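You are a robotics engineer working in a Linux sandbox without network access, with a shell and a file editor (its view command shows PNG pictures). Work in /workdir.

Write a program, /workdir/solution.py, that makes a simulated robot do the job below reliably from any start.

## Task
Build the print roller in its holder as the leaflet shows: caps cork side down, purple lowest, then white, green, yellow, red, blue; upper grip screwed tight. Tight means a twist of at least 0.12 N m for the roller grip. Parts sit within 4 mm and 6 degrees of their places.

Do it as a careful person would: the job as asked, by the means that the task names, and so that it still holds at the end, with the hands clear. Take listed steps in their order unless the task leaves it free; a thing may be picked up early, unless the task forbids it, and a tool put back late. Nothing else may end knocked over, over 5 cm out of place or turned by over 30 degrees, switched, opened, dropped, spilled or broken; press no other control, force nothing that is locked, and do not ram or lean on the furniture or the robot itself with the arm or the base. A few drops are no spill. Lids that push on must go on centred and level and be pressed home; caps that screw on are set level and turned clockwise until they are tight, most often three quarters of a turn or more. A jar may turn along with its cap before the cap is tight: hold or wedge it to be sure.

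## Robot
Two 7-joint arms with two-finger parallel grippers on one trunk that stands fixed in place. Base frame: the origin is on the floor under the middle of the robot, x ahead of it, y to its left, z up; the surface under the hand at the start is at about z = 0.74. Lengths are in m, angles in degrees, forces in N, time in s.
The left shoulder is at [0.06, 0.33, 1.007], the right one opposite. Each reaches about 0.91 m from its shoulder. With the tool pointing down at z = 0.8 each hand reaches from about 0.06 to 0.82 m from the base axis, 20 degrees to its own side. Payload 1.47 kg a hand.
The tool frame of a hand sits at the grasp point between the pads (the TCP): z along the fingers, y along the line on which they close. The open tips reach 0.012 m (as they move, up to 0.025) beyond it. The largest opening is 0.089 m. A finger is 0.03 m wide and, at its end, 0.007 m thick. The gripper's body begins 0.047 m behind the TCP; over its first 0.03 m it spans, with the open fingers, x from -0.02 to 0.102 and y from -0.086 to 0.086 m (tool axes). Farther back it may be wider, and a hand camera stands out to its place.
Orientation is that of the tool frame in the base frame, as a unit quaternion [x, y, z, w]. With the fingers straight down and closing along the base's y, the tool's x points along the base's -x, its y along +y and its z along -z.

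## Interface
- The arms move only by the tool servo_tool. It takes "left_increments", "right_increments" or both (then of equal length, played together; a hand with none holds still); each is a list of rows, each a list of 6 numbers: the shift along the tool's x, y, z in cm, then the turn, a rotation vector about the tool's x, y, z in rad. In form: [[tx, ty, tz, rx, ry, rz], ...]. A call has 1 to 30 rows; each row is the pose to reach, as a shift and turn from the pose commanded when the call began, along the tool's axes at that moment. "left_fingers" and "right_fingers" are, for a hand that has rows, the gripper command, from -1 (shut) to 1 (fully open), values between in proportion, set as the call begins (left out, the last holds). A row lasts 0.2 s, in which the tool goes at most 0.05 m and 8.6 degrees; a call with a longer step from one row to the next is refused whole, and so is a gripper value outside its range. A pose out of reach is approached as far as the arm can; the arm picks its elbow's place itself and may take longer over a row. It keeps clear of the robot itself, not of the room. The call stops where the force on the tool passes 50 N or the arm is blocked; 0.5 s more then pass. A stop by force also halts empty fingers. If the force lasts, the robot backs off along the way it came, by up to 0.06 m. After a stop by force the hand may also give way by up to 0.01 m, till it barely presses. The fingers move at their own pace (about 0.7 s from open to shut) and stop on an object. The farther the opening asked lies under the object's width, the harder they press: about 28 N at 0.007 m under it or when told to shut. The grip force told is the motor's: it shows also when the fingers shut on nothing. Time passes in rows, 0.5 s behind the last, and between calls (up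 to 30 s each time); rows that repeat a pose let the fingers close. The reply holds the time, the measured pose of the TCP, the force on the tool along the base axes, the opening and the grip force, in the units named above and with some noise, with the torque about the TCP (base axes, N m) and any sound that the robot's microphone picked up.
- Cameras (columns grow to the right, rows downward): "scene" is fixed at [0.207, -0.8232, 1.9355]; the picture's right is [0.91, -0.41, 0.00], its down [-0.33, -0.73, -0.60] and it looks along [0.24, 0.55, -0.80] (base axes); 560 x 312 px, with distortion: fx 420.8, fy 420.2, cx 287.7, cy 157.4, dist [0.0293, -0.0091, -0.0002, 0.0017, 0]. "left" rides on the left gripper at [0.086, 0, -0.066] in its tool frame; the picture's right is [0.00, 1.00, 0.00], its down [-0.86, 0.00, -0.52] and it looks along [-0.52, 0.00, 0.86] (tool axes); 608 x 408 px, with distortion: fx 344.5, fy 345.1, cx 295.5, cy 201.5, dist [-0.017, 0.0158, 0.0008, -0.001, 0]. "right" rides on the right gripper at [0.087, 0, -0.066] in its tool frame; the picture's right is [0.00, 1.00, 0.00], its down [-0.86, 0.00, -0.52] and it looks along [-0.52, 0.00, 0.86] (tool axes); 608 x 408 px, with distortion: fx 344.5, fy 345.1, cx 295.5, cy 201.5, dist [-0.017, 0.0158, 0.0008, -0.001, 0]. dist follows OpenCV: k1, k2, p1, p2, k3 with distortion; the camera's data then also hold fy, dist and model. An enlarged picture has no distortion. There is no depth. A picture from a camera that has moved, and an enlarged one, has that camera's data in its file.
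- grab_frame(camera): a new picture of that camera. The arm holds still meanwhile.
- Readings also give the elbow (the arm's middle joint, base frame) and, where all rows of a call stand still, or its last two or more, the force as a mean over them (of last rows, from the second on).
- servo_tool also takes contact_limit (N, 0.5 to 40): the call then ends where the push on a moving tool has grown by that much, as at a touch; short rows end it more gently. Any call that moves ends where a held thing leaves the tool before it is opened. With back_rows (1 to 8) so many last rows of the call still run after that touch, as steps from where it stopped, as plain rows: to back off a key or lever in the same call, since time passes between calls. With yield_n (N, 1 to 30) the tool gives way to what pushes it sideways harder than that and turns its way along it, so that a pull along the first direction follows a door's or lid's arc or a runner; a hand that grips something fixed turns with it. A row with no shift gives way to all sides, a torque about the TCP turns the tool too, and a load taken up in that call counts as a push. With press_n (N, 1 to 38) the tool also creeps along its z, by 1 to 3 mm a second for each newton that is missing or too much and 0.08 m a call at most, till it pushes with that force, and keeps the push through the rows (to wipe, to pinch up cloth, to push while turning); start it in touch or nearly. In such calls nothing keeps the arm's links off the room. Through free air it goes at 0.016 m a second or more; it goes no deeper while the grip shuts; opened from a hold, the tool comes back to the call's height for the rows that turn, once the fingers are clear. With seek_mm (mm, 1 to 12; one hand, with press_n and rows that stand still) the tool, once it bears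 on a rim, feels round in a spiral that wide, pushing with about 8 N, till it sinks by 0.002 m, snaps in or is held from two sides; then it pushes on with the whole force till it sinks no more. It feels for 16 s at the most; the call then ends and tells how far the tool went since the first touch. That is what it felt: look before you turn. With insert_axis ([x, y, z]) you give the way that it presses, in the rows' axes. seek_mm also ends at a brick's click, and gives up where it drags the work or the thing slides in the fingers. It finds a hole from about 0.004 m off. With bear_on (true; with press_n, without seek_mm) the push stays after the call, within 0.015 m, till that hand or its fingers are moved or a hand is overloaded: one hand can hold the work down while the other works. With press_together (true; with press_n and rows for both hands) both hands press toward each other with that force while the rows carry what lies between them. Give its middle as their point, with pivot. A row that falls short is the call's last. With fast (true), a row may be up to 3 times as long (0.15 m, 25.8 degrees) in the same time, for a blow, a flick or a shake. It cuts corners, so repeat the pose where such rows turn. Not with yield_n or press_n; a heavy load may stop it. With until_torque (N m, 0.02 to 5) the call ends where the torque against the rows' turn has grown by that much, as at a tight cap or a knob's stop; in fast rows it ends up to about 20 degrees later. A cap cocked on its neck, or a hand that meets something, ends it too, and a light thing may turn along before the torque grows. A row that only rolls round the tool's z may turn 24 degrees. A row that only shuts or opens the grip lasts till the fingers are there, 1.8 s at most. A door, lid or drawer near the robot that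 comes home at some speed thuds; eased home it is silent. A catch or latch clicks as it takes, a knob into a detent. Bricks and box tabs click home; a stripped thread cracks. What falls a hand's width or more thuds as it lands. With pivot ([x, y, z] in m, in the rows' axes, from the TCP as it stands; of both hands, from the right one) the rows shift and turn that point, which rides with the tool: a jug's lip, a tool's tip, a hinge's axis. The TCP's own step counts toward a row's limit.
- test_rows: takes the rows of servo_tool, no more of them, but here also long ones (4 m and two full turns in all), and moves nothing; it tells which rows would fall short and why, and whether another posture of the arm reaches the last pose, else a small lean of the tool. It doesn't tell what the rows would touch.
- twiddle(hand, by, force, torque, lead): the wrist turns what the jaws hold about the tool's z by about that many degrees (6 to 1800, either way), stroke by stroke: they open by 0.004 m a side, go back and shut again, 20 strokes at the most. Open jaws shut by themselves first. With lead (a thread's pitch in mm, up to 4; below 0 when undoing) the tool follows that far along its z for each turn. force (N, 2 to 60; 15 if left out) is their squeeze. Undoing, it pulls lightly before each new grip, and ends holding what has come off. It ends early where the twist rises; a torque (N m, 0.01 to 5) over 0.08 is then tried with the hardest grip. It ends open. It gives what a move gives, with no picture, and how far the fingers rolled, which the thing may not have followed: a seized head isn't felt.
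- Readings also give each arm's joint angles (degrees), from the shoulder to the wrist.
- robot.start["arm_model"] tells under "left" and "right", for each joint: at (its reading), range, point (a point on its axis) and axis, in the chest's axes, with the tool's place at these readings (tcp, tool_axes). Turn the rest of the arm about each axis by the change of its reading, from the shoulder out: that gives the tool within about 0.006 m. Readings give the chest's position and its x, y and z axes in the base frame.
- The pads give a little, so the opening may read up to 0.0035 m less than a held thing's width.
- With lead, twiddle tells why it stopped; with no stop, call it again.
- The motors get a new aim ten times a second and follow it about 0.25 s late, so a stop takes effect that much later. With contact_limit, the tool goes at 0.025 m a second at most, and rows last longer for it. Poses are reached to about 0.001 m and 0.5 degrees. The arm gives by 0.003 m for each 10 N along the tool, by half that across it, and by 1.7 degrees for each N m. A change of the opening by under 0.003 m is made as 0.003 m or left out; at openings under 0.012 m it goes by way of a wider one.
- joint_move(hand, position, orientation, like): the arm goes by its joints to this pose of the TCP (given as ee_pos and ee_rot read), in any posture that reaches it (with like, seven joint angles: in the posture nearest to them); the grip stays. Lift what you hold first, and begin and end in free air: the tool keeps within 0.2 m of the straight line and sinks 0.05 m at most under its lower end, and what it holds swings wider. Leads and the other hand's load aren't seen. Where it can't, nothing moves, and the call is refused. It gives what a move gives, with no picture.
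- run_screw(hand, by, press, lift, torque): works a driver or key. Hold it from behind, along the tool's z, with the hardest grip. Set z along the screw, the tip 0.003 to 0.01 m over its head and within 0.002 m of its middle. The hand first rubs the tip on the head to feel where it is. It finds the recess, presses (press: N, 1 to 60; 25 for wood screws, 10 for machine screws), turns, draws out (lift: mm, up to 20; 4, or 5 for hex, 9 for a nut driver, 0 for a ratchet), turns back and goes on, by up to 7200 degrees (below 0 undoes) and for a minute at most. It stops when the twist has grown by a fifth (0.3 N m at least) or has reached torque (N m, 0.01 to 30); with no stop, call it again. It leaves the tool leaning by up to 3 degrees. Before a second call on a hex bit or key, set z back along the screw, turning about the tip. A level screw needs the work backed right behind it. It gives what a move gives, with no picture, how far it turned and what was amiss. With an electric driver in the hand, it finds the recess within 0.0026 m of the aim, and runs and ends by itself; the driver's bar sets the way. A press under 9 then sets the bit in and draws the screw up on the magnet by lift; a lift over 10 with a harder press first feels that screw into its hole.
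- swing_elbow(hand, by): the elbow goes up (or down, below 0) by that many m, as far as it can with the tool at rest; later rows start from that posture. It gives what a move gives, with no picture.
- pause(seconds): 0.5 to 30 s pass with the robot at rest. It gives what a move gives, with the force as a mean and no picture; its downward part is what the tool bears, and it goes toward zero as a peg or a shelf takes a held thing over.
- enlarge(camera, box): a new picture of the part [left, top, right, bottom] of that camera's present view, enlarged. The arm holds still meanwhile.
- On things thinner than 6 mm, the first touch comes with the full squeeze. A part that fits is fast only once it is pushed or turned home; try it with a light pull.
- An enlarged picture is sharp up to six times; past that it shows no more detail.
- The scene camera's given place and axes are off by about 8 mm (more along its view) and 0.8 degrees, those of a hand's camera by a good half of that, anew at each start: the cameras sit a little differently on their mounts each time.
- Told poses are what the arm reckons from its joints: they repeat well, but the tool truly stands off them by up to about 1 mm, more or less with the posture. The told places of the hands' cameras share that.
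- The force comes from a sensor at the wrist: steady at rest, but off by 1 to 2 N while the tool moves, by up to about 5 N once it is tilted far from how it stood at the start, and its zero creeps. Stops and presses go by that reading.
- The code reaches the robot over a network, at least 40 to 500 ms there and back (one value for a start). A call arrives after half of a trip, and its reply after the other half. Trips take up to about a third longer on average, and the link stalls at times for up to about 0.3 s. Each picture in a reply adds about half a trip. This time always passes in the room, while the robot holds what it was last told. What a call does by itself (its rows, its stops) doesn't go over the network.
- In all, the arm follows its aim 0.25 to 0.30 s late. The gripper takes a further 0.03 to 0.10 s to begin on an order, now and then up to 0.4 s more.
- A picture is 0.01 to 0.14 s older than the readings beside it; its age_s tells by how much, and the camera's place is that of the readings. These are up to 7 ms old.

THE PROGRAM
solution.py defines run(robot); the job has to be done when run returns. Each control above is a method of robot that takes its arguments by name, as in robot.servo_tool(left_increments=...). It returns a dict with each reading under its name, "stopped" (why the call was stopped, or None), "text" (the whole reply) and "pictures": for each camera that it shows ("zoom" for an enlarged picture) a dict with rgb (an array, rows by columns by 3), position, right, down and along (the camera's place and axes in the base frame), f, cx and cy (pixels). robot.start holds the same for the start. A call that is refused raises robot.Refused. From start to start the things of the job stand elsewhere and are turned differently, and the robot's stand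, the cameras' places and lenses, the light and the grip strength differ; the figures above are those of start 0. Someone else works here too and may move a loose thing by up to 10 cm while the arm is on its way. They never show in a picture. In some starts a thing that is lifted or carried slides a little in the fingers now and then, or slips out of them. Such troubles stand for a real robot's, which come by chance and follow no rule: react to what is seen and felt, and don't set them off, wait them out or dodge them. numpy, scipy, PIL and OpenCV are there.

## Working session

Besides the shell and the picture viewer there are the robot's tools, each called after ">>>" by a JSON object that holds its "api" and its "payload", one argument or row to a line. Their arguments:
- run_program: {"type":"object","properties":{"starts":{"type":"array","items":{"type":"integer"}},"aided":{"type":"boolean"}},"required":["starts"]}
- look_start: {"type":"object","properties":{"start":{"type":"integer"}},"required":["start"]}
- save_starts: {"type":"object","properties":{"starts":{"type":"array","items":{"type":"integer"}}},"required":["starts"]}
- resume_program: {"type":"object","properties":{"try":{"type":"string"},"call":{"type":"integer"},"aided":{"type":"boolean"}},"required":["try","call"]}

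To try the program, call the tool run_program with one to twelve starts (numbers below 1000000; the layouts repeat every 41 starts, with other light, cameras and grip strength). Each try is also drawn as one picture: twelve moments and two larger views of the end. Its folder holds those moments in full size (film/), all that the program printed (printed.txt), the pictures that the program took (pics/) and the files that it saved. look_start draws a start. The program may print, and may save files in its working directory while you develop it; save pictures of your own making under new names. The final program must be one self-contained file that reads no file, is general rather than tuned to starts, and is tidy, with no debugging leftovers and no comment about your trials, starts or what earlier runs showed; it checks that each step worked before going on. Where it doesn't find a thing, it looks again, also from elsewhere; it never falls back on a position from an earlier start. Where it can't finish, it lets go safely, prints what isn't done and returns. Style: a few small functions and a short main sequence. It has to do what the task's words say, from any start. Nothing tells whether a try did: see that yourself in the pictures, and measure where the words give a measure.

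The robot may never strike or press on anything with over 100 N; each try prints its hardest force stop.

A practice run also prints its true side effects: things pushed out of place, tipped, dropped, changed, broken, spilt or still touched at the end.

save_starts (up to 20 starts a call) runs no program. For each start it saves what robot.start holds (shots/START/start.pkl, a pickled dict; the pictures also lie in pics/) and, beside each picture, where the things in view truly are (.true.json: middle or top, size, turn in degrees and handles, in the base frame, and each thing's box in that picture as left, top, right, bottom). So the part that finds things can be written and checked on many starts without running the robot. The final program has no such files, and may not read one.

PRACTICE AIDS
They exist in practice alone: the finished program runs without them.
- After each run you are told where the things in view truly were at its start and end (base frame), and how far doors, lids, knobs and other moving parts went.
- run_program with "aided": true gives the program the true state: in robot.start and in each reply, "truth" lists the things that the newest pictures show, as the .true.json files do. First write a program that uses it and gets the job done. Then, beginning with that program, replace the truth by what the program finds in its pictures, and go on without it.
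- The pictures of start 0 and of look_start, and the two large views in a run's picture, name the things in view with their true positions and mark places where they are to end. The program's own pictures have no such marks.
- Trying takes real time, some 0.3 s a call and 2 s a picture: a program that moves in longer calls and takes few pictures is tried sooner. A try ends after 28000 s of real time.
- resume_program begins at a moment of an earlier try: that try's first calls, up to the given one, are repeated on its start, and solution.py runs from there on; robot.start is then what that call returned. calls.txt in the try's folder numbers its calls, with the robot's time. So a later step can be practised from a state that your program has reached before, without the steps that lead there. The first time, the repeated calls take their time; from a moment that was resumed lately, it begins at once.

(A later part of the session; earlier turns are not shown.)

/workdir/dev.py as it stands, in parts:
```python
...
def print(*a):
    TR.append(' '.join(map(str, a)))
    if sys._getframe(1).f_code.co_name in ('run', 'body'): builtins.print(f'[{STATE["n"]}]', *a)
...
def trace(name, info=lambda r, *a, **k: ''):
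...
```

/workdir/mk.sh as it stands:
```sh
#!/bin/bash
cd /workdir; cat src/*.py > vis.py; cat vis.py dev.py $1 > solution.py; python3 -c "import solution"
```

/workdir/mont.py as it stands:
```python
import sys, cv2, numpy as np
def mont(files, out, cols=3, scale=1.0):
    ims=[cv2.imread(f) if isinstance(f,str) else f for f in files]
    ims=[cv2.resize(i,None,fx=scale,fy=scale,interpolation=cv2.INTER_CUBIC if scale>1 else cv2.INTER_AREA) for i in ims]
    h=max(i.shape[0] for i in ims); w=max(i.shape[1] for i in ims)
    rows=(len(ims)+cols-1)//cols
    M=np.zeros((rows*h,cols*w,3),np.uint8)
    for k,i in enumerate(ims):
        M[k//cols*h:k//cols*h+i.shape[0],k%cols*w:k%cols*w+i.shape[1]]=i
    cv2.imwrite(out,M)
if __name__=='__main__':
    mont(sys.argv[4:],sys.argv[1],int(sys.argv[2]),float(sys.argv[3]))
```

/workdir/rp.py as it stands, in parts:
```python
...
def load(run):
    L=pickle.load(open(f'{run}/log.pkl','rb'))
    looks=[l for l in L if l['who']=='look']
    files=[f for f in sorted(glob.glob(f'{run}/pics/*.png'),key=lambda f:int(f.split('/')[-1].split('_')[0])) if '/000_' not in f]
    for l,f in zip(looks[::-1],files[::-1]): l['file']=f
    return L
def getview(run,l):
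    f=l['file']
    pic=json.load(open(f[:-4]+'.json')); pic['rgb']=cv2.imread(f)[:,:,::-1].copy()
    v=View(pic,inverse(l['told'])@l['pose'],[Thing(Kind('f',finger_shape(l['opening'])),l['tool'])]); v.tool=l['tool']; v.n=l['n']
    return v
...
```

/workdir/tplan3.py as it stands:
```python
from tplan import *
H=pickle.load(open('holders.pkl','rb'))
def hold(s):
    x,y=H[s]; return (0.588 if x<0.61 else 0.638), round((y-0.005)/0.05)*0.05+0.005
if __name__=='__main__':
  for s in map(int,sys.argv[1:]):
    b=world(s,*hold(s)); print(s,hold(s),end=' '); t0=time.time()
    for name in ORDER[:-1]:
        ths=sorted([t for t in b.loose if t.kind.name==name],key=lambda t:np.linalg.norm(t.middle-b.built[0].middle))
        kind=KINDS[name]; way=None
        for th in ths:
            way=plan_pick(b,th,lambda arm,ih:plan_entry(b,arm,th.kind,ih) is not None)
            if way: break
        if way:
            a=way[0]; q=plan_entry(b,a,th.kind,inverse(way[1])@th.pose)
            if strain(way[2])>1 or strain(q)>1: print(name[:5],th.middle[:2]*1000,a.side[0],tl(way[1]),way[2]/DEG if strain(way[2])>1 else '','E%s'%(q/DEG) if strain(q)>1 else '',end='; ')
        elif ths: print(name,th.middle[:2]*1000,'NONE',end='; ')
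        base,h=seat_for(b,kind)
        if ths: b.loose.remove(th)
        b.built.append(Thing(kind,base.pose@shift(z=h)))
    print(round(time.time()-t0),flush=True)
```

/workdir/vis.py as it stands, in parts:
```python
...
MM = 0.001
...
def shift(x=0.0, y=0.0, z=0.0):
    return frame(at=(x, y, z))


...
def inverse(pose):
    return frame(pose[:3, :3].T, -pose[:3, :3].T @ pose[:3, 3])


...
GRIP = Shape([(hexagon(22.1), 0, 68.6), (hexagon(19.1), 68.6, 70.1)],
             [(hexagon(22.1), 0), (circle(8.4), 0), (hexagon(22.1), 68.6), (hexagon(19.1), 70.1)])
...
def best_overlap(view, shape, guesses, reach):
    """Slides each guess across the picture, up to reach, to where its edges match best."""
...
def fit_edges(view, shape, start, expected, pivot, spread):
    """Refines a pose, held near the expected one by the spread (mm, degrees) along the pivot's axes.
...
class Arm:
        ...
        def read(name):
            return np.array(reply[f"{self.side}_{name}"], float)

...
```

```bash
cd /workdir && for s in 9 12 14; do echo "#### $s"; awk '/== upper grip/{p=1} p' runs/026_start$s/trace.txt | cut -c1-200 | head -70; done; ls runs | tail -20
```

```text
#### 9
== upper grip at call 366
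   fit find_hole #368 share 0.99 [-0.5  0.1  0.4  0.  -0.1  0. ]
   fit find_hole #368 share 0.98 [ 0.  0. -0.  0.  0. -0.]
find_hole [366-368] t=626 cpu=0.2 37.20178666622813
plan_pick [368-368] t=626 cpu=0.1 ('upper grip', None)
plan_pick [368-368] t=626 cpu=0.1 ('upper grip', None)
plan_pick [368-368] t=626 cpu=0.0 ('upper grip', ('right', 'az 37 lean 0', array([  9. ,  40.8,   2.6,  83. ,  -2.1,  56.2, -25.1])))
   fit pick #373 share 0.98 [ 0.4  0.1  0.7 -0.2  0.2  0.1]
pick [368-377] t=640 cpu=0.2 (array([ 689.7, -205.8,  752.1]), 'opening 25.2')
   fit see_held #379 share 0.91 [ 0.4 -0.1 -0.3  0.   0.1  0.4]
  ! 381 servo_tool stopped in row 9 (right hand): the force on the tool changed by as much as was asked; the  []
set_down [377-383] t=649 cpu=0.1 [ 580. -300.  751.]
   fit find_hole #387 share 0.98 [-0.3 -0.2  0.5 -0.1 -0.2 -0.2]
   fit find_hole #387 share 0.92 [ 0.  -0.  -0.1  0.   0.   0. ]
find_hole [383-387] t=656 cpu=0.6 2.9251278563480247
plan_pick [387-387] t=656 cpu=0.4 ('upper grip', None)
plan_pick [387-387] t=656 cpu=2.1 ('upper grip', ('right', 'az -177 lean -25', array([ 2.8, 38.8,  0.6, 84.1, -0.2, 82.1,  0.5])))
   fit pick #392 share 1.00 [ 0.2  0.3  0.2 -0.   0.2 -0. ]
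pick [387-396] t=675 cpu=0.3 (array([ 580.4, -299.9,  751.9]), 'opening 25.2')
   fit see_held #400 share 0.97 [ 0.6 -0.1 -0.3 -0.  -0.  -0.1]
  ! 402 servo_tool stopped in row 9 (right hand): the force on the tool changed by as much as was asked; the  []
set_down [396-404] t=689 cpu=0.2 [ 580.  -300.   775.1]
   fit find_hole #406 share 0.58 [-0.1  0.1 -0.  -0.  -0.  -0.1]
   fit find_hole #406 share 0.00 [-0.  0.  0. -0. -0.  0.]
find_hole [404-406] t=691 cpu=0.1 149.07150775547728
plan_pick [406-406] t=691 cpu=0.0 ('upper grip', ('right', 'az 33 lean 0', array([  1. ,  16.8,   1.1, 119.4,  -0.5,  43.8, -30.6])))
   fit pick #409 share 0.93 [ 0.4  0.2  0.3  0.  -0.1 -0. ]
pick [406-413] t=701 cpu=0.2 (array([ 580.3, -300.2,  775.5]), 'opening 22.1')
   fit see_held #415 share 0.89 [-1.4 -0.3  1.8 -0.1  0.2  0.9]
   fit see_base #415 share 0.52 [ 0.1 -0.1  0.   0.2  0.2 -0. ]
line_up [413-417] t=705 cpu=0.1 ('az 22 lean -0', array([22.5, 26.2,  7.8, 76.8, -3.2, 77.3,  9.4]), array([-0.3, -0.3, -0.8, -0.1,  0.1, -0. ]))
Arm.weigh [417-418] t=707 cpu=0.0 0.4
  ! 419 servo_tool stopped in row 6 (right hand): the force on the tool changed by as much as was asked; the  []
Arm.rock [419-420] t=712 cpu=0.0 
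  ! 422 servo_tool stopped in row 2 (right hand): the force on the tool changed by as much as was asked; the  []
lower [418-422] t=714 cpu=0.0 (True, array([-0.6, -0.2,  0.5]))
Arm.weigh [424-425] t=719 cpu=0.0 0.4
start_thread [417-426] t=723 cpu=0.1 False
   fit see_held #428 share 0.84 [-0.6  0.1  0.9  0.   0.1  0. ]
   fit see_base #428 share 0.46 [ 0.1 -0.2  0.   0.4  0.2 -0. ]
line_up [426-430] t=727 cpu=0.1 ('az 22 lean -1', array([22.1, 26.2,  8.1, 76.7, -3.2, 77.3,  9.4]), array([ 0.1, -0. , -0.2, -0.2,  0.1, -0.1]))
Arm.weigh [430-431] t=728 cpu=0.0 0.3
  ! 432 servo_tool stopped in row 6 (right hand): the force on the tool changed by as much as was asked; the  []
Arm.rock [432-433] t=734 cpu=0.0 
  ! 435 servo_tool stopped in row 2 (right hand): the force on the tool changed by as much as was asked; the  []
lower [431-435] t=736 cpu=0.0 (True, array([-0.5, -0.3,  0.8]))
Arm.weigh [437-438] t=741 cpu=0.0 0.4
start_thread [430-439] t=745 cpu=0.1 False
   fit see_held #441 share 0.85 [-0.4  0.1  0.5  0.2  0.1 -0.6]
   fit see_base #441 share 0.54 [ 0.1 -0.2  0.   0.3  0.2 -0. ]
line_up [439-443] t=748 cpu=0.1 ('az 21 lean -0', array([22. , 26.4,  8.2, 76.4, -3.2, 77.6, 10. ]), array([-0.1, -0.2, -0.5,  0.2,  0.2, -0.1]))
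Arm.weigh [443-444] t=750 cpu=0.0 0.1
  ! 445 servo_tool stopped in row 6 (right hand): the force on the tool changed by as much as was asked; the  []
Arm.rock [445-446] t=756 cpu=0.0 
lower [444-448] t=758 cpu=0.0 (True, array([-0.8, -0.7,  9.8]))
Arm.weigh [450-451] t=763 cpu=0.0 0.5
start_thread [443-452] t=767 cpu=0.1 False
Setback: the upper grip does not go on.
   fit see_held #457 share 0.88 [-0.3  0.   0.4 -0.1  0.1 -0.1]
  ! 459 servo_tool stopped in row 9 (right hand): the force on the tool changed by as much as was asked; the  []
set_down [455-461] t=781 cpu=0.1 [ 580.  -300.   775.1]
   fit rise_of #464 share 0.95 [ 0.9 -1.5 -0.1  0.1  0.  -1.6]
   fit rise_of #464 share 0.30 [-0.1  2.1  0.1  0.5  0.4 -0.5]
rise_of [462-464] t=784 cpu=0.2 ('upper grip', None)
Bench.survey [464-480] t=804 cpu=12.2 axle r(0.575,0.146|0.78) upper (0.583,-0.301|0.43) foot [ 760. -660.] [800. 200.] wall 0.522
== upper grip at call 480
   fit find_hole #482 share 0.58 [-0.   0.1 -0.1  0.   0.   1. ]
   fit find_hole #482 share 0.00 [ 0.  0.  0. -0.  0.  0.]
find_hole [480-482] t=817 cpu=0.1 -134.73551553441152
plan_pick [482-482] t=817 cpu=0.0 ('upper grip', ('right', 'az 4 lean 0', array([  2.6,  16.7,   0.7, 119.5,  -0.3,  43.8,  -0. ])))
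#### 12
== upper grip at call 347
   fit find_hole #350 share 0.74 [ 0.   0.2  0.1  0.1 -0.   0.2]
   fit find_hole #350 share 0.04 [-0.   0.   0.1 -0.  -0.   0. ]
find_hole [347-350] t=770 cpu=0.2 -100.75280452183604
plan_pick [350-350] t=770 cpu=0.1 ('upper grip', None)
plan_pick [350-350] t=770 cpu=0.8 ('upper grip', ('right', 'az 79 lean -25', array([-11.8,  16.3,  -1.2, 123. ,  35.4,  47.6,  62. ])))
   fit pick #353 share 0.99 [-0.  -0.5  1.1  0.  -0.   0. ]
pick [350-357] t=787 cpu=0.2 (array([ 543.5, -368.4,  751.1]), 'opening 25.3')
   fit see_held #363 share 0.95 [ 0.3  0.1 -0.2 -0.  -0.   0.2]
  ! 365 servo_tool stopped in row 9 (right hand): the force on the tool changed by as much as was asked; the  []
set_down [357-367] t=820 cpu=0.3 [460.    0.  775.1]
   fit find_hole #369 share 0.58 [ 0.   0.1 -0.1  0.   0.   0. ]
   fit find_hole #369 share 0.00 [ 0.  0. -0. -0.  0. -0.]
find_hole [367-369] t=823 cpu=0.1 -9.793017599984452
plan_pick [369-369] t=823 cpu=0.0 ('upper grip', ('left', 'az -50 lean 0', array([ 30.6,  16.2,   8.6, 120.6,  -3.5,  43.5,  -9. ])))
   fit pick #373 share 0.94 [ 0.3 -0.3  0.2 -0.  -0.1  0.1]
pick [369-377] t=839 cpu=0.1 (array([460.5,  -0. , 775.1]), 'opening 22.1')
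   fit see_held #380 share 0.94 [-2.5  0.6  1.9  0.5  0.2 -1.2]
   fit see_base #380 share 0.48 [ 0.2 -0.1  0.   0.1  0.4 -0. ]
line_up [377-388] t=854 cpu=0.2 ('az -23 lean -1', array([24.5, 25.5,  3.7, 77.7, -1.2, 77.3,  6.9]), array([-0.3, -0. , -0.3,  0.1,  0.3, -0. ]))
Arm.weigh [388-389] t=856 cpu=0.0 -0.7
  ! 390 servo_tool stopped in row 6 (left hand): the force on the tool changed by as much as was asked; the c []
Arm.rock [390-391] t=863 cpu=0.0 
  ! 393 servo_tool stopped in row 2 (left hand): the force on the tool changed by as much as was asked; the c []
lower [389-393] t=866 cpu=0.0 (True, array([0.2, 0.7, 1.1]))
Arm.weigh [395-396] t=872 cpu=0.0 -0.6
start_thread [388-397] t=876 cpu=0.1 False
   fit see_held #399 share 0.94 [-0.6  0.   0.6 -0.2  0.1 -0.1]
   fit see_base #399 share 0.52 [ 0.3 -0.   0.   0.1  0.6 -0. ]
line_up [397-407] t=890 cpu=0.1 ('az -22 lean -1', array([23.2, 26.3,  5.4, 76.7, -2. , 77.9,  7. ]), array([-0.1, -0.3,  1.4, -0.1,  0.1, -0. ]))
Arm.weigh [407-408] t=892 cpu=0.0 -0.9
  ! 409 servo_tool stopped in row 6 (left hand): the force on the tool changed by as much as was asked; the c []
lower [408-410] t=896 cpu=0.0 (True, array([0.5, 0.5, 7.3]))
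Arm.weigh [412-413] t=902 cpu=0.0 -0.7
start_thread [407-414] t=906 cpu=0.1 False
   fit see_held #416 share 0.94 [-0.3 -0.   0.3 -0.   0.1  0.2]
   fit see_base #416 share 0.51 [ 0.2 -0.1  0.   0.1  0.5  0. ]
line_up [414-418] t=911 cpu=0.1 ('az -22 lean -1', array([22.7, 26.3,  6.3, 76.3, -2.4, 78.3,  7.6]), array([ 0.1,  0.4, -0.4, -0. ,  0.2,  0. ]))
Arm.weigh [418-419] t=913 cpu=0.0 -0.5
  ! 421 servo_tool stopped in row 2 (left hand): the force on the tool changed by as much as was asked; the c []
lower [419-421] t=917 cpu=0.0 (True, array([0.6, 0.6, 1.8]))
Arm.weigh [423-424] t=923 cpu=0.0 -0.6
start_thread [418-425] t=928 cpu=0.1 False
Setback: the upper grip does not go on.
   fit see_held #428 share 0.92 [-0.3 -0.   0.4 -0.   0.1  0.5]
set_down [426-432] t=941 cpu=0.1 [580.  360.  775.1]
   fit rise_of #437 share 0.93 [-0.4 -0.2 -0.4  0.   0.  -0.6]
   fit rise_of #437 share 0.20 [ 1.7 -0.1  2.8  0.6  0.3  0.7]
rise_of [435-437] t=949 cpu=0.2 ('upper grip', None)
Bench.survey [437-468] t=1012 cpu=37.4 axle r(0.594,0.225|0.91) upper (0.581,0.361|0.42) foot [ 790. -620.] [810. 270.] wall 0.618
== upper grip at call 468
   fit find_hole #471 share 0.59 [-0.  -0.1 -0.2 -0.  -0.  -1.7]
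   fit find_hole #471 share 0.02 [ 0. -0.  0.  0.  0.  0.]
find_hole [468-471] t=1041 cpu=0.1 -158.5993146235157
plan_pick [471-471] t=1041 cpu=0.0 ('upper grip', ('left', 'az 4 lean 0', array([ -2.6,  16.6,  -0.7, 119.7,   0.3,  43.7,   0.8])))
   fit pick #474 share 0.92 [ 0.4 -0.2  0.2 -0.   0.   0.1]
pick [471-478] t=1055 cpu=0.1 (array([582.4, 360.5, 775. ]), 'opening 22.1')
   fit see_held #480 share 0.93 [-1.9  0.6  1.9  0.3  0.2 -1.7]
   fit see_base #480 share 0.41 [ 0.3 -0.   0.   0.   0.5 -0. ]
line_up [478-488] t=1070 cpu=0.1 ('az -23 lean -1', array([22.1, 25.7,  7. , 77.5, -2.8, 77.6,  7.8]), array([ 0.1, -0. , -0.4,  0.2,  0. , -0.1]))
Arm.weigh [488-489] t=1072 cpu=0.0 -1.0
  ! 490 servo_tool stopped in row 6 (left hand): the force on the tool changed by as much as was asked; the c []
Arm.rock [490-491] t=1078 cpu=0.0 
lower [489-493] t=1081 cpu=0.1 (True, array([ 0.1,  0.5, 12.2]))
Arm.weigh [495-496] t=1087 cpu=0.0 -0.9
start_thread [488-497] t=1091 cpu=0.1 False
   fit see_held #501 share 0.92 [-0.7 -0.   1.  -0.1  0.1 -0.2]
   fit see_base #501 share 0.42 [ 0.2 -0.1  0.   0.1  0.5 -0. ]
line_up [497-503] t=1100 cpu=0.1 ('az -22 lean -1', array([21.4, 25.9,  8.1, 77.1, -3.4, 77.8,  7.9]), array([-0. ,  0.2, -0.7,  0.1,  0.2, -0.1]))
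Arm.weigh [503-504] t=1102 cpu=0.0 -1.2
#### 14
== upper grip at call 322
   fit find_hole #325 share 0.60 [0.1 0.2 0.1 0.  0.  0.1]
   fit find_hole #325 share 0.02 [-0.  -0.1  0.1 -0.   0.   0. ]
find_hole [322-325] t=600 cpu=0.2 -174.92404889387444
plan_pick [325-325] t=600 cpu=0.1 ('upper grip', None)
plan_pick [325-325] t=600 cpu=0.1 ('upper grip', ('right', 'az 5 lean -25', array([-13.4,  33.5,  -3.3, 103.2,  28.7,  22.2, 134.4])))
   fit pick #330 share 0.76 [-0.4  0.1  0.9  0.1 -0.   0.1]
pick [325-334] t=615 cpu=0.2 (array([ 690.3, -510. ,  750.4]), 'opening 25.2')
   fit see_held #340 share 0.94 [ 0.8 -0.6 -1.1  0.3  0.  -0.4]
  ! 342 servo_tool stopped in row 8 (right hand): the force on the tool changed by as much as was asked; the  []
set_down [334-344] t=646 cpu=0.2 [ 580.  -300.   775.1]
   fit find_hole #346 share 0.58 [-0.1  0.  -0.1  0.   0.   0.1]
   fit find_hole #346 share 0.00 [ 0.  0.  0. -0.  0.  0.]
find_hole [344-346] t=648 cpu=0.1 -41.351175222230786
plan_pick [346-346] t=648 cpu=0.0 ('upper grip', ('right', 'az 33 lean 0', array([  1.1,  16.9,   1.2, 119.3,  -0.5,  43.8, -30.7])))
   fit pick #349 share 0.96 [ 0.1  0.2  0.2  0.1 -0.1 -0. ]
pick [346-353] t=660 cpu=0.2 (array([ 581. , -298.3,  775.1]), 'opening 21.9')
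   fit see_held #355 share 0.93 [-1.4 -0.9  1.4 -0.3  0.   0.3]
   fit see_base #355 share 0.38 [ 0.2  0.1  0.  -0.2  0.3 -0. ]
line_up [353-357] t=665 cpu=0.1 ('az 21 lean -1', array([18.1, 21.8,  7.4, 83.4, -2.6, 75.5,  5.3]), array([-0. ,  0.1,  0.1,  0.1,  0. ,  0.2]))
Arm.weigh [357-358] t=667 cpu=0.0 -0.4
  ! 359 servo_tool stopped in row 6 (right hand): the force on the tool changed by as much as was asked; the  []
Arm.rock [359-360] t=673 cpu=0.0 
  ! 362 servo_tool stopped in row 2 (right hand): the force on the tool changed by as much as was asked; the  []
lower [358-362] t=675 cpu=0.0 (True, array([ 0.2, -0.7,  1.3]))
Arm.weigh [364-365] t=681 cpu=0.0 -0.1
start_thread [357-366] t=685 cpu=0.1 False
   fit see_held #370 share 0.89 [-0.8  0.   1.1 -0.   0.1  0.3]
   fit see_base #370 share 0.49 [ 0.1  0.2  0.  -0.3  0.2  0. ]
line_up [366-374] t=693 cpu=0.1 ('az 21 lean -1', array([18.1, 22.1,  7.8, 82.8, -3.1, 76. ,  5.6]), array([ 0.1, -0.3, -0.2, -0.1, -0. ,  0.3]))
Arm.weigh [374-375] t=695 cpu=0.0 -0.7
  ! 376 servo_tool stopped in row 6 (right hand): the force on the tool changed by as much as was asked; the  []
  ! 377 servo_tool stopped in row 2 (right hand): the force on the tool changed by as much as was asked; the  []
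lower [375-377] t=699 cpu=0.0 (True, array([ 0.4, -0.7,  1.2]))
Arm.weigh [379-380] t=704 cpu=0.0 -0.3
start_thread [374-381] t=708 cpu=0.0 False
   fit see_held #383 share 0.88 [-0.4  0.   0.5  0.1  0.1 -0.3]
   fit see_base #383 share 0.63 [ 0.1  0.2  0.  -0.2  0.3 -0. ]
line_up [381-385] t=712 cpu=0.1 ('az 21 lean -1', array([17.6, 22.2,  8.1, 82.5, -2.9, 76.3,  5.3]), array([-0.3, -0.2,  0.1,  0.1, -0. , -0.2]))
Arm.weigh [385-386] t=714 cpu=0.0 -0.3
lower [386-388] t=717 cpu=0.0 (True, array([-0.1, -0.4,  7. ]))
Arm.weigh [390-391] t=722 cpu=0.0 -0.5
start_thread [385-392] t=727 cpu=0.0 False
Setback: the upper grip does not go on.
   fit see_held #398 share 0.90 [-0.2  0.   0.3 -0.   0.1 -0. ]
set_down [395-402] t=744 cpu=0.1 [ 580.  -300.   775.1]
   fit rise_of #405 share 0.88 [ 0.   0.  -0.6  0.2  0.  -0.3]
   fit rise_of #405 share 0.20 [ 1.3 -1.4  1.7  0.7  0.8  1.4]
rise_of [403-405] t=748 cpu=0.2 ('upper grip', None)
Bench.survey [405-421] t=771 cpu=10.8 axle r(0.599,0.042|0.80) upper (0.582,-0.300|0.43) foot [ 790. -660.] [800. 120.] wall 0.472
== upper grip at call 421
   fit find_hole #423 share 0.58 [ 0.  -0.2 -0.1  0.   0.   1.1]
   fit find_hole #423 share 0.00 [ 0.  0. -0. -0.  0.  0.]
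find_hole [421-423] t=782 cpu=0.1 -153.76195544573827
plan_pick [423-423] t=782 cpu=0.0 ('upper grip', ('right', 'az 3 lean 0', array([  2.7,  16.7,   0.7, 119.6,  -0.3,  43.7,   0.9])))
   fit pick #426 share 0.91 [ 0.2 -0.2  0.3 -0.  -0.   0.2]
pick [423-430] t=794 cpu=0.1 (array([ 582.5, -299.3,  775.2]), 'opening 21.9')
   fit see_held #432 share 0.94 [-1.1 -0.9  1.  -0.2  0.  -0.3]
   fit see_base #432 share 0.44 [ 0.2  0.1  0.  -0.2  0.4 -0. ]
line_up [430-438] t=804 cpu=0.1 ('az 21 lean -0', array([19.2, 21.3,  5.8, 84.1, -1.7, 74.9,  5. ]), array([-0.1, -0.1,  0.1,  0.2,  0.2, -0.1]))
Arm.weigh [438-439] t=806 cpu=0.0 -0.4
  ! 440 servo_tool stopped in row 6 (right hand): the force on the tool changed by as much as was asked; the  []
Arm.rock [440-441] t=812 cpu=0.0 
  ! 443 servo_tool stopped in row 2 (right hand): the force on the tool changed by as much as was asked; the  []
lower [439-443] t=814 cpu=0.0 (True, array([ 0. , -0.7,  1.6]))
Arm.weigh [445-446] t=820 cpu=0.0 -0.3
start_thread [438-447] t=824 cpu=0.1 False
   fit see_held #451 share 0.88 [-0.5  0.1  0.5  0.1  0.   0.1]
   fit see_base #451 share 0.52 [ 0.1  0.1  0.  -0.1  0.3 -0. ]
line_up [447-453] t=830 cpu=0.2 ('az 21 lean -0', array([18.8, 21.5,  6.5, 83.8, -2.5, 75.1,  5.4]), array([ 0.2, -0.1, -0. , -0.1,  0.1, -0.1]))
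024_start13
024_start14
024_start15
024_start16
024_start17
024_start18
024_start7
024_start8
024_start9
025_start7
025_start8
026_start10
026_start11
026_start12
026_start13
026_start14
026_start15
026_start7
026_start9
027_start12
```

View /workdir/runs/026_start12/fit_380.jpg

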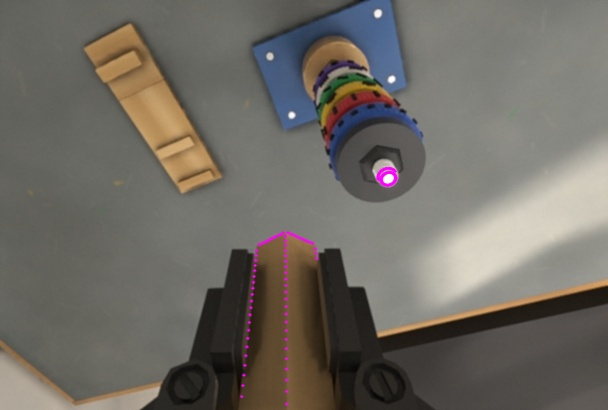

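```bash
cd /workdir && cat rp.py && for s in 7 10 11 13 15; do echo "#### $s"; awk '/== upper grip/{p=1} p' runs/026_start$s/trace.txt | cut -c1-200 | grep -E "see_held|see_base|lower|weigh|start_thr|rock|pick " | head -24; done; ls runs/026_start12/pics | tail
```

```text
from vis import *
import pickle,json,glob,sys
from mont import mont
np.set_printoptions(precision=2,suppress=True,linewidth=200)
def st(p): return as_step(p)/np.repeat([MM,DEG],3)
def load(run):
    L=pickle.load(open(f'{run}/log.pkl','rb'))
    looks=[l for l in L if l['who']=='look']
    files=[f for f in sorted(glob.glob(f'{run}/pics/*.png'),key=lambda f:int(f.split('/')[-1].split('_')[0])) if '/000_' not in f]
    for l,f in zip(looks[::-1],files[::-1]): l['file']=f
    return L
def getview(run,l):
    f=l['file']
    pic=json.load(open(f[:-4]+'.json')); pic['rgb']=cv2.imread(f)[:,:,::-1].copy()
    v=View(pic,inverse(l['told'])@l['pose'],[Thing(Kind('f',finger_shape(l['opening'])),l['tool'])]); v.tool=l['tool']; v.n=l['n']
    return v
def draw(view,*sp,k=1):
    im=cv2.resize(view.rgb[:,:,::-1],None,fx=k,fy=k,interpolation=cv2.INTER_CUBIC)
    for shape,pose in sp:
        for p in view.outline(shape,pose)[1]: cv2.circle(im,(int(round(((p[0]+.5)*k-.5)*8)),int(round(((p[1]+.5)*k-.5)*8))),7,(255,0,255),-1,cv2.LINE_AA,3)
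    return im
#### 7
plan_pick [396-396] t=692 cpu=0.1 ('upper grip', None)
plan_pick [396-396] t=692 cpu=1.3 ('upper grip', ('right', 'az -72 lean -25', array([ 10.9,  28.4,  -0.5, 105.5, -33.9,  48.1, -73.8])))
   fit pick #399 share 0.68 [ 0.1  0.5  0.7  0.2 -0.   0.2]
pick [396-403] t=704 cpu=0.1 (array([ 631.2, -297.2,  750.4]), 'opening 25.2')
   fit see_held #409 share 0.92 [ 0.1 -0.4 -1.5  0.8 -0.2 -0.3]
plan_pick [415-415] t=735 cpu=0.0 ('upper grip', ('right', 'az 33 lean 0', array([  1.1,  16.8,   1.1, 119.4,  -0.5,  43.8, -30.5])))
   fit pick #418 share 0.90 [ 0.6  0.4  0.5  0.  -0.1 -0. ]
pick [415-422] t=745 cpu=0.1 (array([ 580.6, -299.7,  775.7]), 'opening 22.0')
   fit see_held #424 share 0.90 [-1.1 -0.7  1.4 -0.4  0.1  0.5]
   fit see_base #424 share 0.44 [ 0.1 -0.1  0.   0.1  0.2  0. ]
Arm.weigh [430-431] t=756 cpu=0.0 0.4
lower [431-433] t=759 cpu=0.0 (True, array([-0.6, -0.6,  2.5]))
Arm.weigh [435-436] t=764 cpu=0.0 1.4
start_thread [430-439] t=796 cpu=0.1 True
#### 10
plan_pick [350-350] t=578 cpu=0.1 ('upper grip', None)
plan_pick [350-350] t=578 cpu=0.1 ('upper grip', None)
plan_pick [350-350] t=578 cpu=0.1 ('upper grip', ('right', 'az 1 lean 15', array([28.9, 60.2,  0.2, 52.5, -8.7, 54.3, 31.8])))
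   fit pick #355 share 0.86 [ 0.3  0.2  0.5 -0.   0.  -0.4]
pick [350-359] t=594 cpu=0.3 (array([748.5,  14.4, 750.5]), 'opening 25.2')
   fit see_held #361 share 0.88 [-0.   0.5 -1.7 -0.4 -0.4  0. ]
plan_pick [372-372] t=629 cpu=0.6 ('upper grip', None)
plan_pick [372-372] t=629 cpu=2.3 ('upper grip', ('left', 'az -152 lean -25', array([33.9, 41.7,  9. , 82.4, 18.8, 66.8, 59.7])))
   fit pick #377 share 0.95 [ 0.3  0.1  0.6 -0.1  0.2  0.1]
pick [372-381] t=646 cpu=0.2 (array([ 459.5, -117.6,  751.6]), 'opening 25.2')
   fit see_held #388 share 0.91 [-0.5  0.4 -0.8  0.2  0.1 -0.3]
plan_pick [394-394] t=684 cpu=0.0 ('upper grip', ('left', 'az -33 lean 0', array([  1. ,  16.9,   1.1, 119.3,  -0.5,  43.9, -30.5])))
   fit pick #397 share 0.97 [ 0.3 -0.1  0.6 -0.2 -0.1  0.2]
pick [394-401] t=694 cpu=0.2 (array([581.8, 300.9, 775.3]), 'opening 22.1')
   fit see_held #403 share 0.81 [ 0.1  0.3 -1.2  0.1 -0.2 -0.2]
   fit see_base #403 share 0.57 [ 0.2  0.   0.  -0.1  0.4 -0. ]
Arm.weigh [405-406] t=699 cpu=0.0 0.7
lower [406-408] t=701 cpu=0.0 (True, array([-0.9,  0.8,  5.5]))
Arm.weigh [410-411] t=706 cpu=0.0 1.8
start_thread [405-414] t=736 cpu=0.1 True
#### 11
plan_pick [373-373] t=620 cpu=0.1 ('upper grip', None)
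plan_pick [373-373] t=620 cpu=0.1 ('upper grip', None)
plan_pick [373-373] t=620 cpu=0.1 ('upper grip', ('left', 'az -28 lean 15', array([17.6, 48.4,  3.8, 74.1, -0.9, 42.7, -8. ])))
   fit pick #378 share 0.95 [ 0.1 -0.1  0.8  0.1  0.2  0. ]
pick [373-382] t=633 cpu=0.2 (array([747.9,  68.1, 751.6]), 'opening 25.5')
   fit see_held #384 share 0.92 [-0.2 -0.2 -0.6  0.3  0.2 -0.6]
plan_pick [391-391] t=646 cpu=0.2 ('upper grip', None)
plan_pick [391-391] t=646 cpu=1.3 ('upper grip', ('left', 'az 177 lean -25', array([ 2.8, 53.5,  0.4, 58.6, -0.4, 92.9, -0.3])))
   fit pick #396 share 0.99 [ 0.6 -0.3  0.9  0.   0.3 -0. ]
pick [391-400] t=662 cpu=0.2 (array([640.9, 300. , 750.9]), 'opening 25.2')
   fit see_held #404 share 0.92 [-0.5 -0.2 -0.2 -0.   0.1 -0.1]
plan_pick [410-410] t=678 cpu=0.0 ('upper grip', ('left', 'az 27 lean 0', array([  4.1,  26.8,  -0.1, 104.1,   0.1,  49.1,  30.9])))
   fit pick #413 share 0.86 [ 0.4  0.3  0.2  0.1 -0.   0.1]
pick [410-417] t=688 cpu=0.2 (array([641.5, 299.5, 775.2]), 'opening 21.8')
   fit see_held #419 share 0.93 [-0.  -0.1 -0.7 -0.  -0.2 -0.3]
   fit see_base #419 share 0.61 [ 0.2 -0.1  0.   0.1  0.4 -0. ]
Arm.weigh [421-422] t=695 cpu=0.0 0.5
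lower [422-424] t=698 cpu=0.0 (True, array([0.2, 0.7, 5.6]))
Arm.weigh [426-427] t=702 cpu=0.0 1.6
start_thread [421-430] t=733 cpu=0.1 True
#### 13
plan_pick [408-408] t=773 cpu=0.5 ('upper grip', None)
plan_pick [408-408] t=773 cpu=0.2 ('upper grip', ('right', 'az -8 lean 45', array([ -7.4,   9.4,  -2. , 170. ,  -1.3, -44.4,   0.5])))
   fit pick #411 share 0.92 [ 0.1 -0.2  0.6  0.  -0.   0. ]
pick [408-415] t=784 cpu=0.1 (array([ 501.3, -398. ,  752.2]), 'opening 25.3')
   fit see_held #419 share 0.76 [ 0.4  0.1  0.3 -0.3 -0.3 -0.5]
plan_pick [425-425] t=810 cpu=0.0 ('upper grip', ('right', 'az 33 lean 0', array([  0.7,  27. ,   1.3, 103.9,  -0.8,  49.1, -30.3])))
   fit pick #428 share 0.99 [ 0.   0.3  0.   0.1 -0.  -0.1]
pick [425-432] t=820 cpu=0.1 (array([ 641.6, -300.1,  775.2]), 'opening 22.1')
   fit see_held #434 share 0.87 [-0.6 -0.1  1.1 -0.2  0.1  0.4]
   fit see_base #434 share 0.44 [ 0.3 -0.3  0.   0.5  0.6  0. ]
Arm.weigh [436-437] t=826 cpu=0.0 0.3
lower [437-439] t=830 cpu=0.0 (True, array([ 1.1, -2.4,  2.6]))
Arm.weigh [441-442] t=834 cpu=0.0 1.8
start_thread [436-445] t=868 cpu=0.2 True
#### 15
plan_pick [332-332] t=609 cpu=0.1 ('upper grip', None)
plan_pick [332-332] t=609 cpu=0.1 ('upper grip', None)
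plan_pick [332-332] t=609 cpu=0.0 ('upper grip', ('right', 'az -22 lean 15', array([ 21.3,  44.6,  -1.6,  79.6, -12.5,  45.3,  50.2])))
   fit pick #338 share 0.89 [ 0.  -0.1  0.6  0.   0.2  0. ]
pick [332-342] t=628 cpu=0.3 (array([ 734.3, -124.1,  752.2]), 'opening 25.3')
   fit see_held #344 share 0.84 [-0.2  0.3 -0.3 -0.1 -0.3 -0.3]
plan_pick [355-355] t=664 cpu=0.5 ('upper grip', None)
plan_pick [355-355] t=664 cpu=2.2 ('upper grip', ('left', 'az -152 lean -25', array([33.9, 41.6,  9. , 82.7, 18.9, 66.6, 59.8])))
   fit pick #360 share 0.92 [ 0.4  0.1  0.3 -0.1  0.1 -0. ]
pick [355-364] t=683 cpu=0.2 (array([ 460.4, -119.9,  751.4]), 'opening 25.6')
   fit see_held #371 share 0.91 [ 0.3  1.2 -0.3  0.2  0.1  0.3]
plan_pick [377-377] t=723 cpu=0.0 ('upper grip', ('left', 'az -27 lean 0', array([ -4.1,  16.8,  -0.2, 119.3,   0.1,  43.8, -31. ])))
   fit pick #380 share 0.95 [ 0.3 -0.4  0.6 -0.1 -0.1  0.1]
pick [377-384] t=734 cpu=0.1 (array([581. , 359.7, 775.6]), 'opening 22.0')
   fit see_held #386 share 0.80 [-0.7  1.1  0.2  0.1 -0.   0. ]
   fit see_base #386 share 0.62 [ 0.2 -0.3  0.   0.4  0.4 -0. ]
Arm.weigh [388-389] t=739 cpu=0.0 -0.2
Arm.rock [390-391] t=745 cpu=0.0 
lower [389-393] t=748 cpu=0.0 (True, array([-0.2,  0. ,  1.6]))
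Arm.weigh [395-396] t=753 cpu=0.0 1.2
start_thread [388-399] t=784 cpu=0.1 True
901_zoom.json
901_zoom.png
904_zoom.json
904_zoom.png
911_zoom.json
911_zoom.png
932_zoom.json
932_zoom.png
946_zoom.json
946_zoom.png
```

```bash
cd /workdir && python3 - <<'E'
import json,glob
f=glob.glob('shots/3/pics/*right*.true.json')[0]
print(json.dumps(json.load(open(f)))[:900])
E
echo; grep -h "fit see_held" runs/02[2-6]*/trace.txt | python3 -c "
import sys,re,numpy as np
R=[]
for l in sys.stdin:
    m=re.search(r'share ([\d.]+) \[(.*)\]',l); R.append([float(m[1])]+list(map(float,m[2].split())))
R=np.array(R); print(len(R)); np.set_printoptions(precision=2,suppress=True)
print(R.mean(0),R.std(0))
big=(abs(R[:,1:4]).max(1)>2)|(abs(R[:,4:6]).max(1)>2.5)|(R[:,0]<0.6); print(R[big])
"; cat x1.py | head -60
```

```text
{"time_s": 0.0, "things": [{"name": "roller axle", "centre": [0.565, 0.143, 0.763], "size": [0.022, 0.025, 0.209], "yaw": -169.0, "tilt": 90, "foot_top_z": [0.752, 0.774], "box": [534, 124, 584, 272]}, {"name": "roller core", "centre": [0.635, -0.456, 0.804], "size": [0.036, 0.036, 0.129], "yaw": -96.0, "tilt": 0, "foot_top_z": [0.74, 0.869], "box": [22, 231, 105, 320]}, {"name": "violet print cap", "centre": [0.582, -0.191, 0.746], "size": [0.041, 0.042, 0.012], "yaw": -120.0, "tilt": 0, "foot_top_z": [0.74, 0.752], "box": [266, 196, 300, 226]}, {"name": "cork ring", "centre": [0.751, 0.011, 0.744], "size": [0.031, 0.031, 0.008], "yaw": 23.0, "tilt": 0, "foot_top_z": [0.74, 0.748], "box": [403, 293, 424, 311]}, {"name": "white print cap", "centre": [0.773, 0.289, 0.746], "size": [0.041, 0.042, 0.012], "yaw": 31.0, "tilt": 0, "foot_top_z": [0.74, 0.752], "box": [569, 301, 602, 325]}, {"n

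186
[ 0.93  0.14  0.08 -0.01 -0.02 -0.55 -0.05] [0.06 0.71 0.42 0.68 0.19 0.72 0.42]
[[ 0.94 -2.5   0.6   1.9   0.5   0.2  -1.2 ]
 [ 0.93 -1.6   0.6   2.3   0.1   0.2  -1.1 ]
 [ 0.79  2.   -0.2  -2.9   0.4  -0.2   2.1 ]
 [ 0.75 -1.9  -0.1  -1.3  -0.    2.6  -0.1 ]
 [ 0.98  1.2  -0.    0.9   0.1  -2.7   0.2 ]
 [ 0.95  0.9  -0.1   0.2  -0.   -3.3  -0.1 ]]

np.set_printoptions(precision=2, suppress=True, linewidth=200)
def run(robot):
    a=Arm(robot,'left'); T=a.pose.copy()
    def show(n,s=1):
        a.note(robot.pause(seconds=s),a.aim)
        print(n,'dz %.1f'%((a.pose[2,3]-T[2,3])*1000),'dxy',(a.pose-T)[:2,3]*1000,'F',a.force)
    def truth():
        r=robot.grab_frame(camera='scene')
        print('    ',[ (t['name'][-4:],t['centre']) for t in r['truth'] if 'grip' in t['name'] or 'disc' in t['name']])
    for s in (1,3): print(s,[robot.pause(seconds=s)['left_ft_force'][2] for k in range(6)])
    show('start'); truth()
    print(a.slide(shift(z=-12*MM)@T,pace=1.5*MM,contact_limit=4)); show('down')
    r=a.note(robot.servo_tool(left_increments=[[0]*6]*2,press_n=8,seek_mm=6))
    print([l for l in r['text'].split('\n') if not l.startswith(('left_','right_','chest'))]); show('sought'); truth()
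    a.slide(shift(z=7*MM)@a.aim,pace=1.5*MM); show('pull'); truth()
```

```bash
cd /workdir && ./mk.sh && cat > t12.py <<'E'
from rp import *
for run in sorted(glob.glob('runs/02[2356]_start*')):
    try: L=load(run)
    except Exception as e: continue
    last=None; out=[]
    tr=open(run+'/trace.txt').read().split('\n')
    for i,l in enumerate(L):
        if l['who']=='look' and l['held'] and l['held'][0]=='upper grip' and l['held'][1][2,2]<-0.98:
            fits=[f for f in L[i+1:i+3] if f['who']=='see_held']
            prev=[k for k in L[:i] if k['who']=='look'][-1]
            if prev['held'] or not fits or 'file' not in l: continue
            v=getview(run,l); ih=l['held'][1]; exp=v.tool@ih; pads=v.tool@shift(z=15*MM)
            start=best_overlap(v,GRIP,[exp],5*MM)
            res=[((inverse(v.tool)@fits[0]['pose'])[:3,3]-ih[:3,3])*1000]
            for sp in ([.3,1,.3,1,.7,2],[.15,1,.15,.5,.3,2],[.1,1,1,.5,.3,2],[1,1,.1,.5,.3,2]):
                p,s=fit_edges(v,GRIP,start,exp,pads,sp)
                res.append(((inverse(v.tool)@p)[:3,3]-ih[:3,3])*1000)
            k=[j for j,t in enumerate(tr) if f'see_held #{l["n"]} ' in t][0]
            o=[t for t in tr[k:k+14] if t.startswith(('start_thread','Arm.rock'))]
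            o=' '.join('rock' if 'rock' in t else t.split()[-1] for t in o)
            print(run[5:],l['side'][0],*[np.round(r,1) for r in res],o)
E
python3 t12.py
```

```text
Traceback (most recent call last):
  File "/workdir/t12.py", line 6, in <module>
    tr=open(run+'/trace.txt').read().split('\n')
       ~~~~^^^^^^^^^^^^^^^^^^
FileNotFoundError: [Errno 2] No such file or directory: 'runs/022_start0/trace.txt'
```

```bash
cd /workdir && sed -i "s/^    last=None; out=\[\]/    import os\n    if not os.path.exists(run+'\/trace.txt'): continue/" t12.py && python3 t12.py
```

```text
025_start8 l [-0.3  0.5 -0.2] [-0.3  0.5 -0.2] [-0.2  0.5 -0.2] [-0.1  0.5 -0.5] [-0.4  0.5 -0. ] True
026_start10 l [-0.   0.3 -1.2] [-0.7  0.3 -0.3] [-0.1  0.3 -0.1] [-0.   0.3 -1.1] [-0.8  0.3 -0. ] True
026_start11 l [-0.1 -0.1 -0.7] [-0.3 -0.1 -0.4] [-0.1  0.1 -0.3] [-0.1 -0.1 -0.7] [-0.6 -0.2 -0. ] True
026_start12 l [-2.5  0.4  1.9] [-0.8  0.3 -0.4] [-0.1 -0.6 -0.1] [-0.   0.3 -1.4] [-1.1  0.3 -0. ] rock False
026_start12 l [-1.9  0.5  1.9] [-0.4  0.3 -0.2] [-0.3  0.3 -0.1] [-0.   0.3 -0.7] [-0.5  0.3 -0. ] rock False
026_start12 l [-1.7  0.6  1.9] [-0.3  0.4 -0.1] [-0.2  0.4 -0.1] [-0.   0.4 -0.5] [-0.4  0.4 -0. ] rock False
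026_start12 l [-1.5  0.6  2.3] [0.  0.5 0.1] [0.1 0.4 0. ] [-0.   0.5  0.2] [0.1 0.4 0. ] rock False
026_start12 l [-1.8  0.4  1.8] [-0.4  0.3 -0.2] [-0.3  0.3 -0.1] [-0.   0.3 -0.7] [-0.5  0.3 -0. ] rock False
026_start12 l [ 2.  -0.3 -2.9] [-0.4  0.3 -0.1] [-0.3  0.3 -0.1] [-0.   0.3 -0.6] [-0.5  0.3 -0. ] rock rock True
026_start13 r [-0.6 -0.   1.1] [ 0.2 -0.   0.1] [ 0.1 -0.1  0.1] [ 0.  -0.1  0.4] [ 0.3 -0.1  0. ] True
026_start14 r [-1.4 -0.8  1.4] [-0.4 -0.7 -0.1] [-0.3 -0.7 -0.1] [-0.  -0.7 -0.6] [-0.4 -0.7 -0. ] rock False
026_start14 r [-1.1 -0.8  1. ] [-0.3 -0.8 -0.1] [-0.2 -0.8 -0.1] [-0.  -0.8 -0.5] [-0.4 -0.8  0. ] rock False
026_start15 l [-0.7  1.   0.2] [-0.4  0.9 -0.2] [-0.3  0.9 -0.1] [-0.   0.9 -0.6] [-0.5  1.  -0. ] rock True
026_start7 r [-1.1 -0.5  1.4] [-0.1 -0.5 -0. ] [-0.1 -0.5 -0. ] [-0.  -0.5 -0.1] [-0.1 -0.5 -0. ] True
026_start9 r [-1.3 -0.3  1.8] [-0.1 -0.2 -0. ] [-0.1 -0.2 -0. ] [-0.  -0.2 -0.1] [-0.1 -0.2 -0. ] rock False
026_start9 r [ 0.  -0.1  0.1] [ 0.1 -0.1  0.1] [ 0.1 -0.1  0.1] [-0.  -0.1  0.2] [ 0.2 -0.1  0. ] True
```

```bash
cd /workdir && grep -H -B4 -A4 "not in the fingers'" runs/02[56]_*/trace.txt | cut -c1-230 | sed 's/^runs\///; s/\/trace.txt//' | head -90
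```

```text
025_start7-== cork ring at call 179
025_start7-plan_pick [179-179] t=330 cpu=0.1 ('cork ring', ('right', 'az 15 lean 40', array([ 23.2,  11.6,   2.6, 156. ,  15.7, -28.1,  -6. ])))
025_start7-   fit pick #183 share 0.90 [ 0.2  0.1  0.4 -0.  -0.   0. ]
025_start7-  ! 187 servo_tool stopped in row 5 (right hand): the held thing left the tool; the commanded pose is now the []
025_start7:pick [179-187] RAISED Trouble('the cork ring is not in the fingers')
025_start7-Setback: the cork ring is not in the fingers.
025_start7-   fit rise_of #193 share 0.67 [ 0.   0.5  0.2 -0.3  0.2  0.3]
025_start7-   fit rise_of #193 share 0.14 [ 1.2  2.   2.4 -0.5  0.4  0.5]
025_start7-rise_of [191-193] t=351 cpu=0.1 ('cork ring', None)
--
025_start8-rise_of [256-258] t=445 cpu=0.1 ('cork ring', np.float64(0.7))
025_start8-== red cap at call 258
025_start8-plan_pick [258-258] t=445 cpu=0.1 ('red cap', ('left', 'az 15 lean 40', array([  0.5,  21.1,  -6.6, 139.6,  11.9, -20.4,  -2.5])))
025_start8-   fit pick #262 share 0.86 [ 0.2 -0.  -0.  -0.  -0.  -0.7]
025_start8:pick [258-266] RAISED Trouble('the red cap is not in the fingers')
025_start8-Setback: the red cap is not in the fingers.
025_start8-   fit rise_of #272 share 0.97 [ 0.   0.2 -0.5  0.1  0.1  0.1]
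025_start8-   fit rise_of #272 share 0.59 [-2.  -0.7 -4.4  0.  -0.5  3.6]
025_start8-rise_of [270-272] t=466 cpu=0.2 ('red cap', None)
--
026_start13-rise_of [114-116] t=238 cpu=0.2 ('core', np.float64(-1.2))
026_start13-== purple cap at call 116
026_start13-plan_pick [116-116] t=238 cpu=0.1 ('purple cap', ('right', 'az -0 lean 40', array([  0.2,  15.7,  -0. , 149. ,   0.3, -24.7,  -0.1])))
026_start13-   fit pick #119 share 0.97 [ 0.2  0.3 -0.  -0.   0.   2.6]
026_start13:pick [116-123] RAISED Trouble('the purple cap is not in the fingers')
026_start13-Setback: the purple cap is not in the fingers.
026_start13-   fit rise_of #129 share 0.94 [ 0.1 -0.6  0.1 -0.1 -0.3  0.2]
026_start13-   fit rise_of #129 share 0.32 [-1.4  0.2 -2.3  0.1 -0.2 -4.1]
026_start13-rise_of [127-129] t=257 cpu=0.1 ('purple cap', None)
--
026_start7-rise_of [213-215] t=410 cpu=0.2 ('green cap', np.float64(1.1))
026_start7-== cork ring at call 215
026_start7-plan_pick [215-215] t=410 cpu=0.2 ('cork ring', ('right', 'az 45 lean 40', array([ 37.3,  21.9,   6.3, 137.9,   2. , -19.7,  -4.8])))
026_start7-   fit pick #218 share 0.88 [ 0.   0.1  0.4 -0.  -0.   0. ]
026_start7:pick [215-222] RAISED Trouble('the cork ring is not in the fingers')
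026_start7-Setback: the cork ring is not in the fingers.
026_start7-   fit rise_of #228 share 0.81 [-0.1 -0.3 -0.1  0.5 -0.1 -0.1]
026_start7-   fit rise_of #228 share 0.17 [-0.6 -1.7 -1.6  0.3 -0.   0.7]
026_start7-rise_of [226-228] t=427 cpu=0.1 ('cork ring', None)
--
026_start9-== yellow cap at call 221
026_start9-plan_pick [221-221] t=376 cpu=0.9 ('yellow cap', ('right', 'az 60 lean 40', array([ 51.3,  31.8,   5.6, 119.8,  -1.7, -11.4,  -3.3])))
026_start9-   fit pick #225 share 0.58 [-0.2  0.2 -0.   0.   0.   1.6]
026_start9-  ! 229 servo_tool stopped in row 6 (right hand): the held thing left the tool; the commanded pose is now the []
026_start9:pick [221-229] RAISED Trouble('the yellow cap is not in the fingers')
026_start9-Setback: the yellow cap is not in the fingers.
026_start9-   fit rise_of #235 share 0.96 [ 0.2 -0.3  0.8 -0.   0.3 -0.1]
026_start9-   fit rise_of #235 share 0.56 [-1.2 -0.5 -3.1  0.  -0.4 -2.6]
026_start9-rise_of [233-235] t=398 cpu=0.2 ('yellow cap', None)
```

```bash
cd /workdir && ls runs/026_start13 | grep -v fit_ ; sed -n 1,6p runs/026_start13/calls.txt | cut -c1-300; cat dry.sh; wc -l dry.py
```

```text
calls.txt
film
film.png
log.pkl
pics
printed.txt
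solution.py
trace.txt
1 1.6 s pause
2 3.0 s servo_tool
3 4.6 s pause
4 5.8 s servo_tool
5 9.6 s joint_move
6 13.2 s joint_move
#!/bin/bash
cd /workdir; export OMP_NUM_THREADS=1
python3 dry.py $(seq 0 2 29) > v/p1.txt 2>&1 & python3 dry.py $(seq 1 2 29) > v/p2.txt 2>&1; wait; sort -n v/p1.txt v/p2.txt
87 dry.py
```

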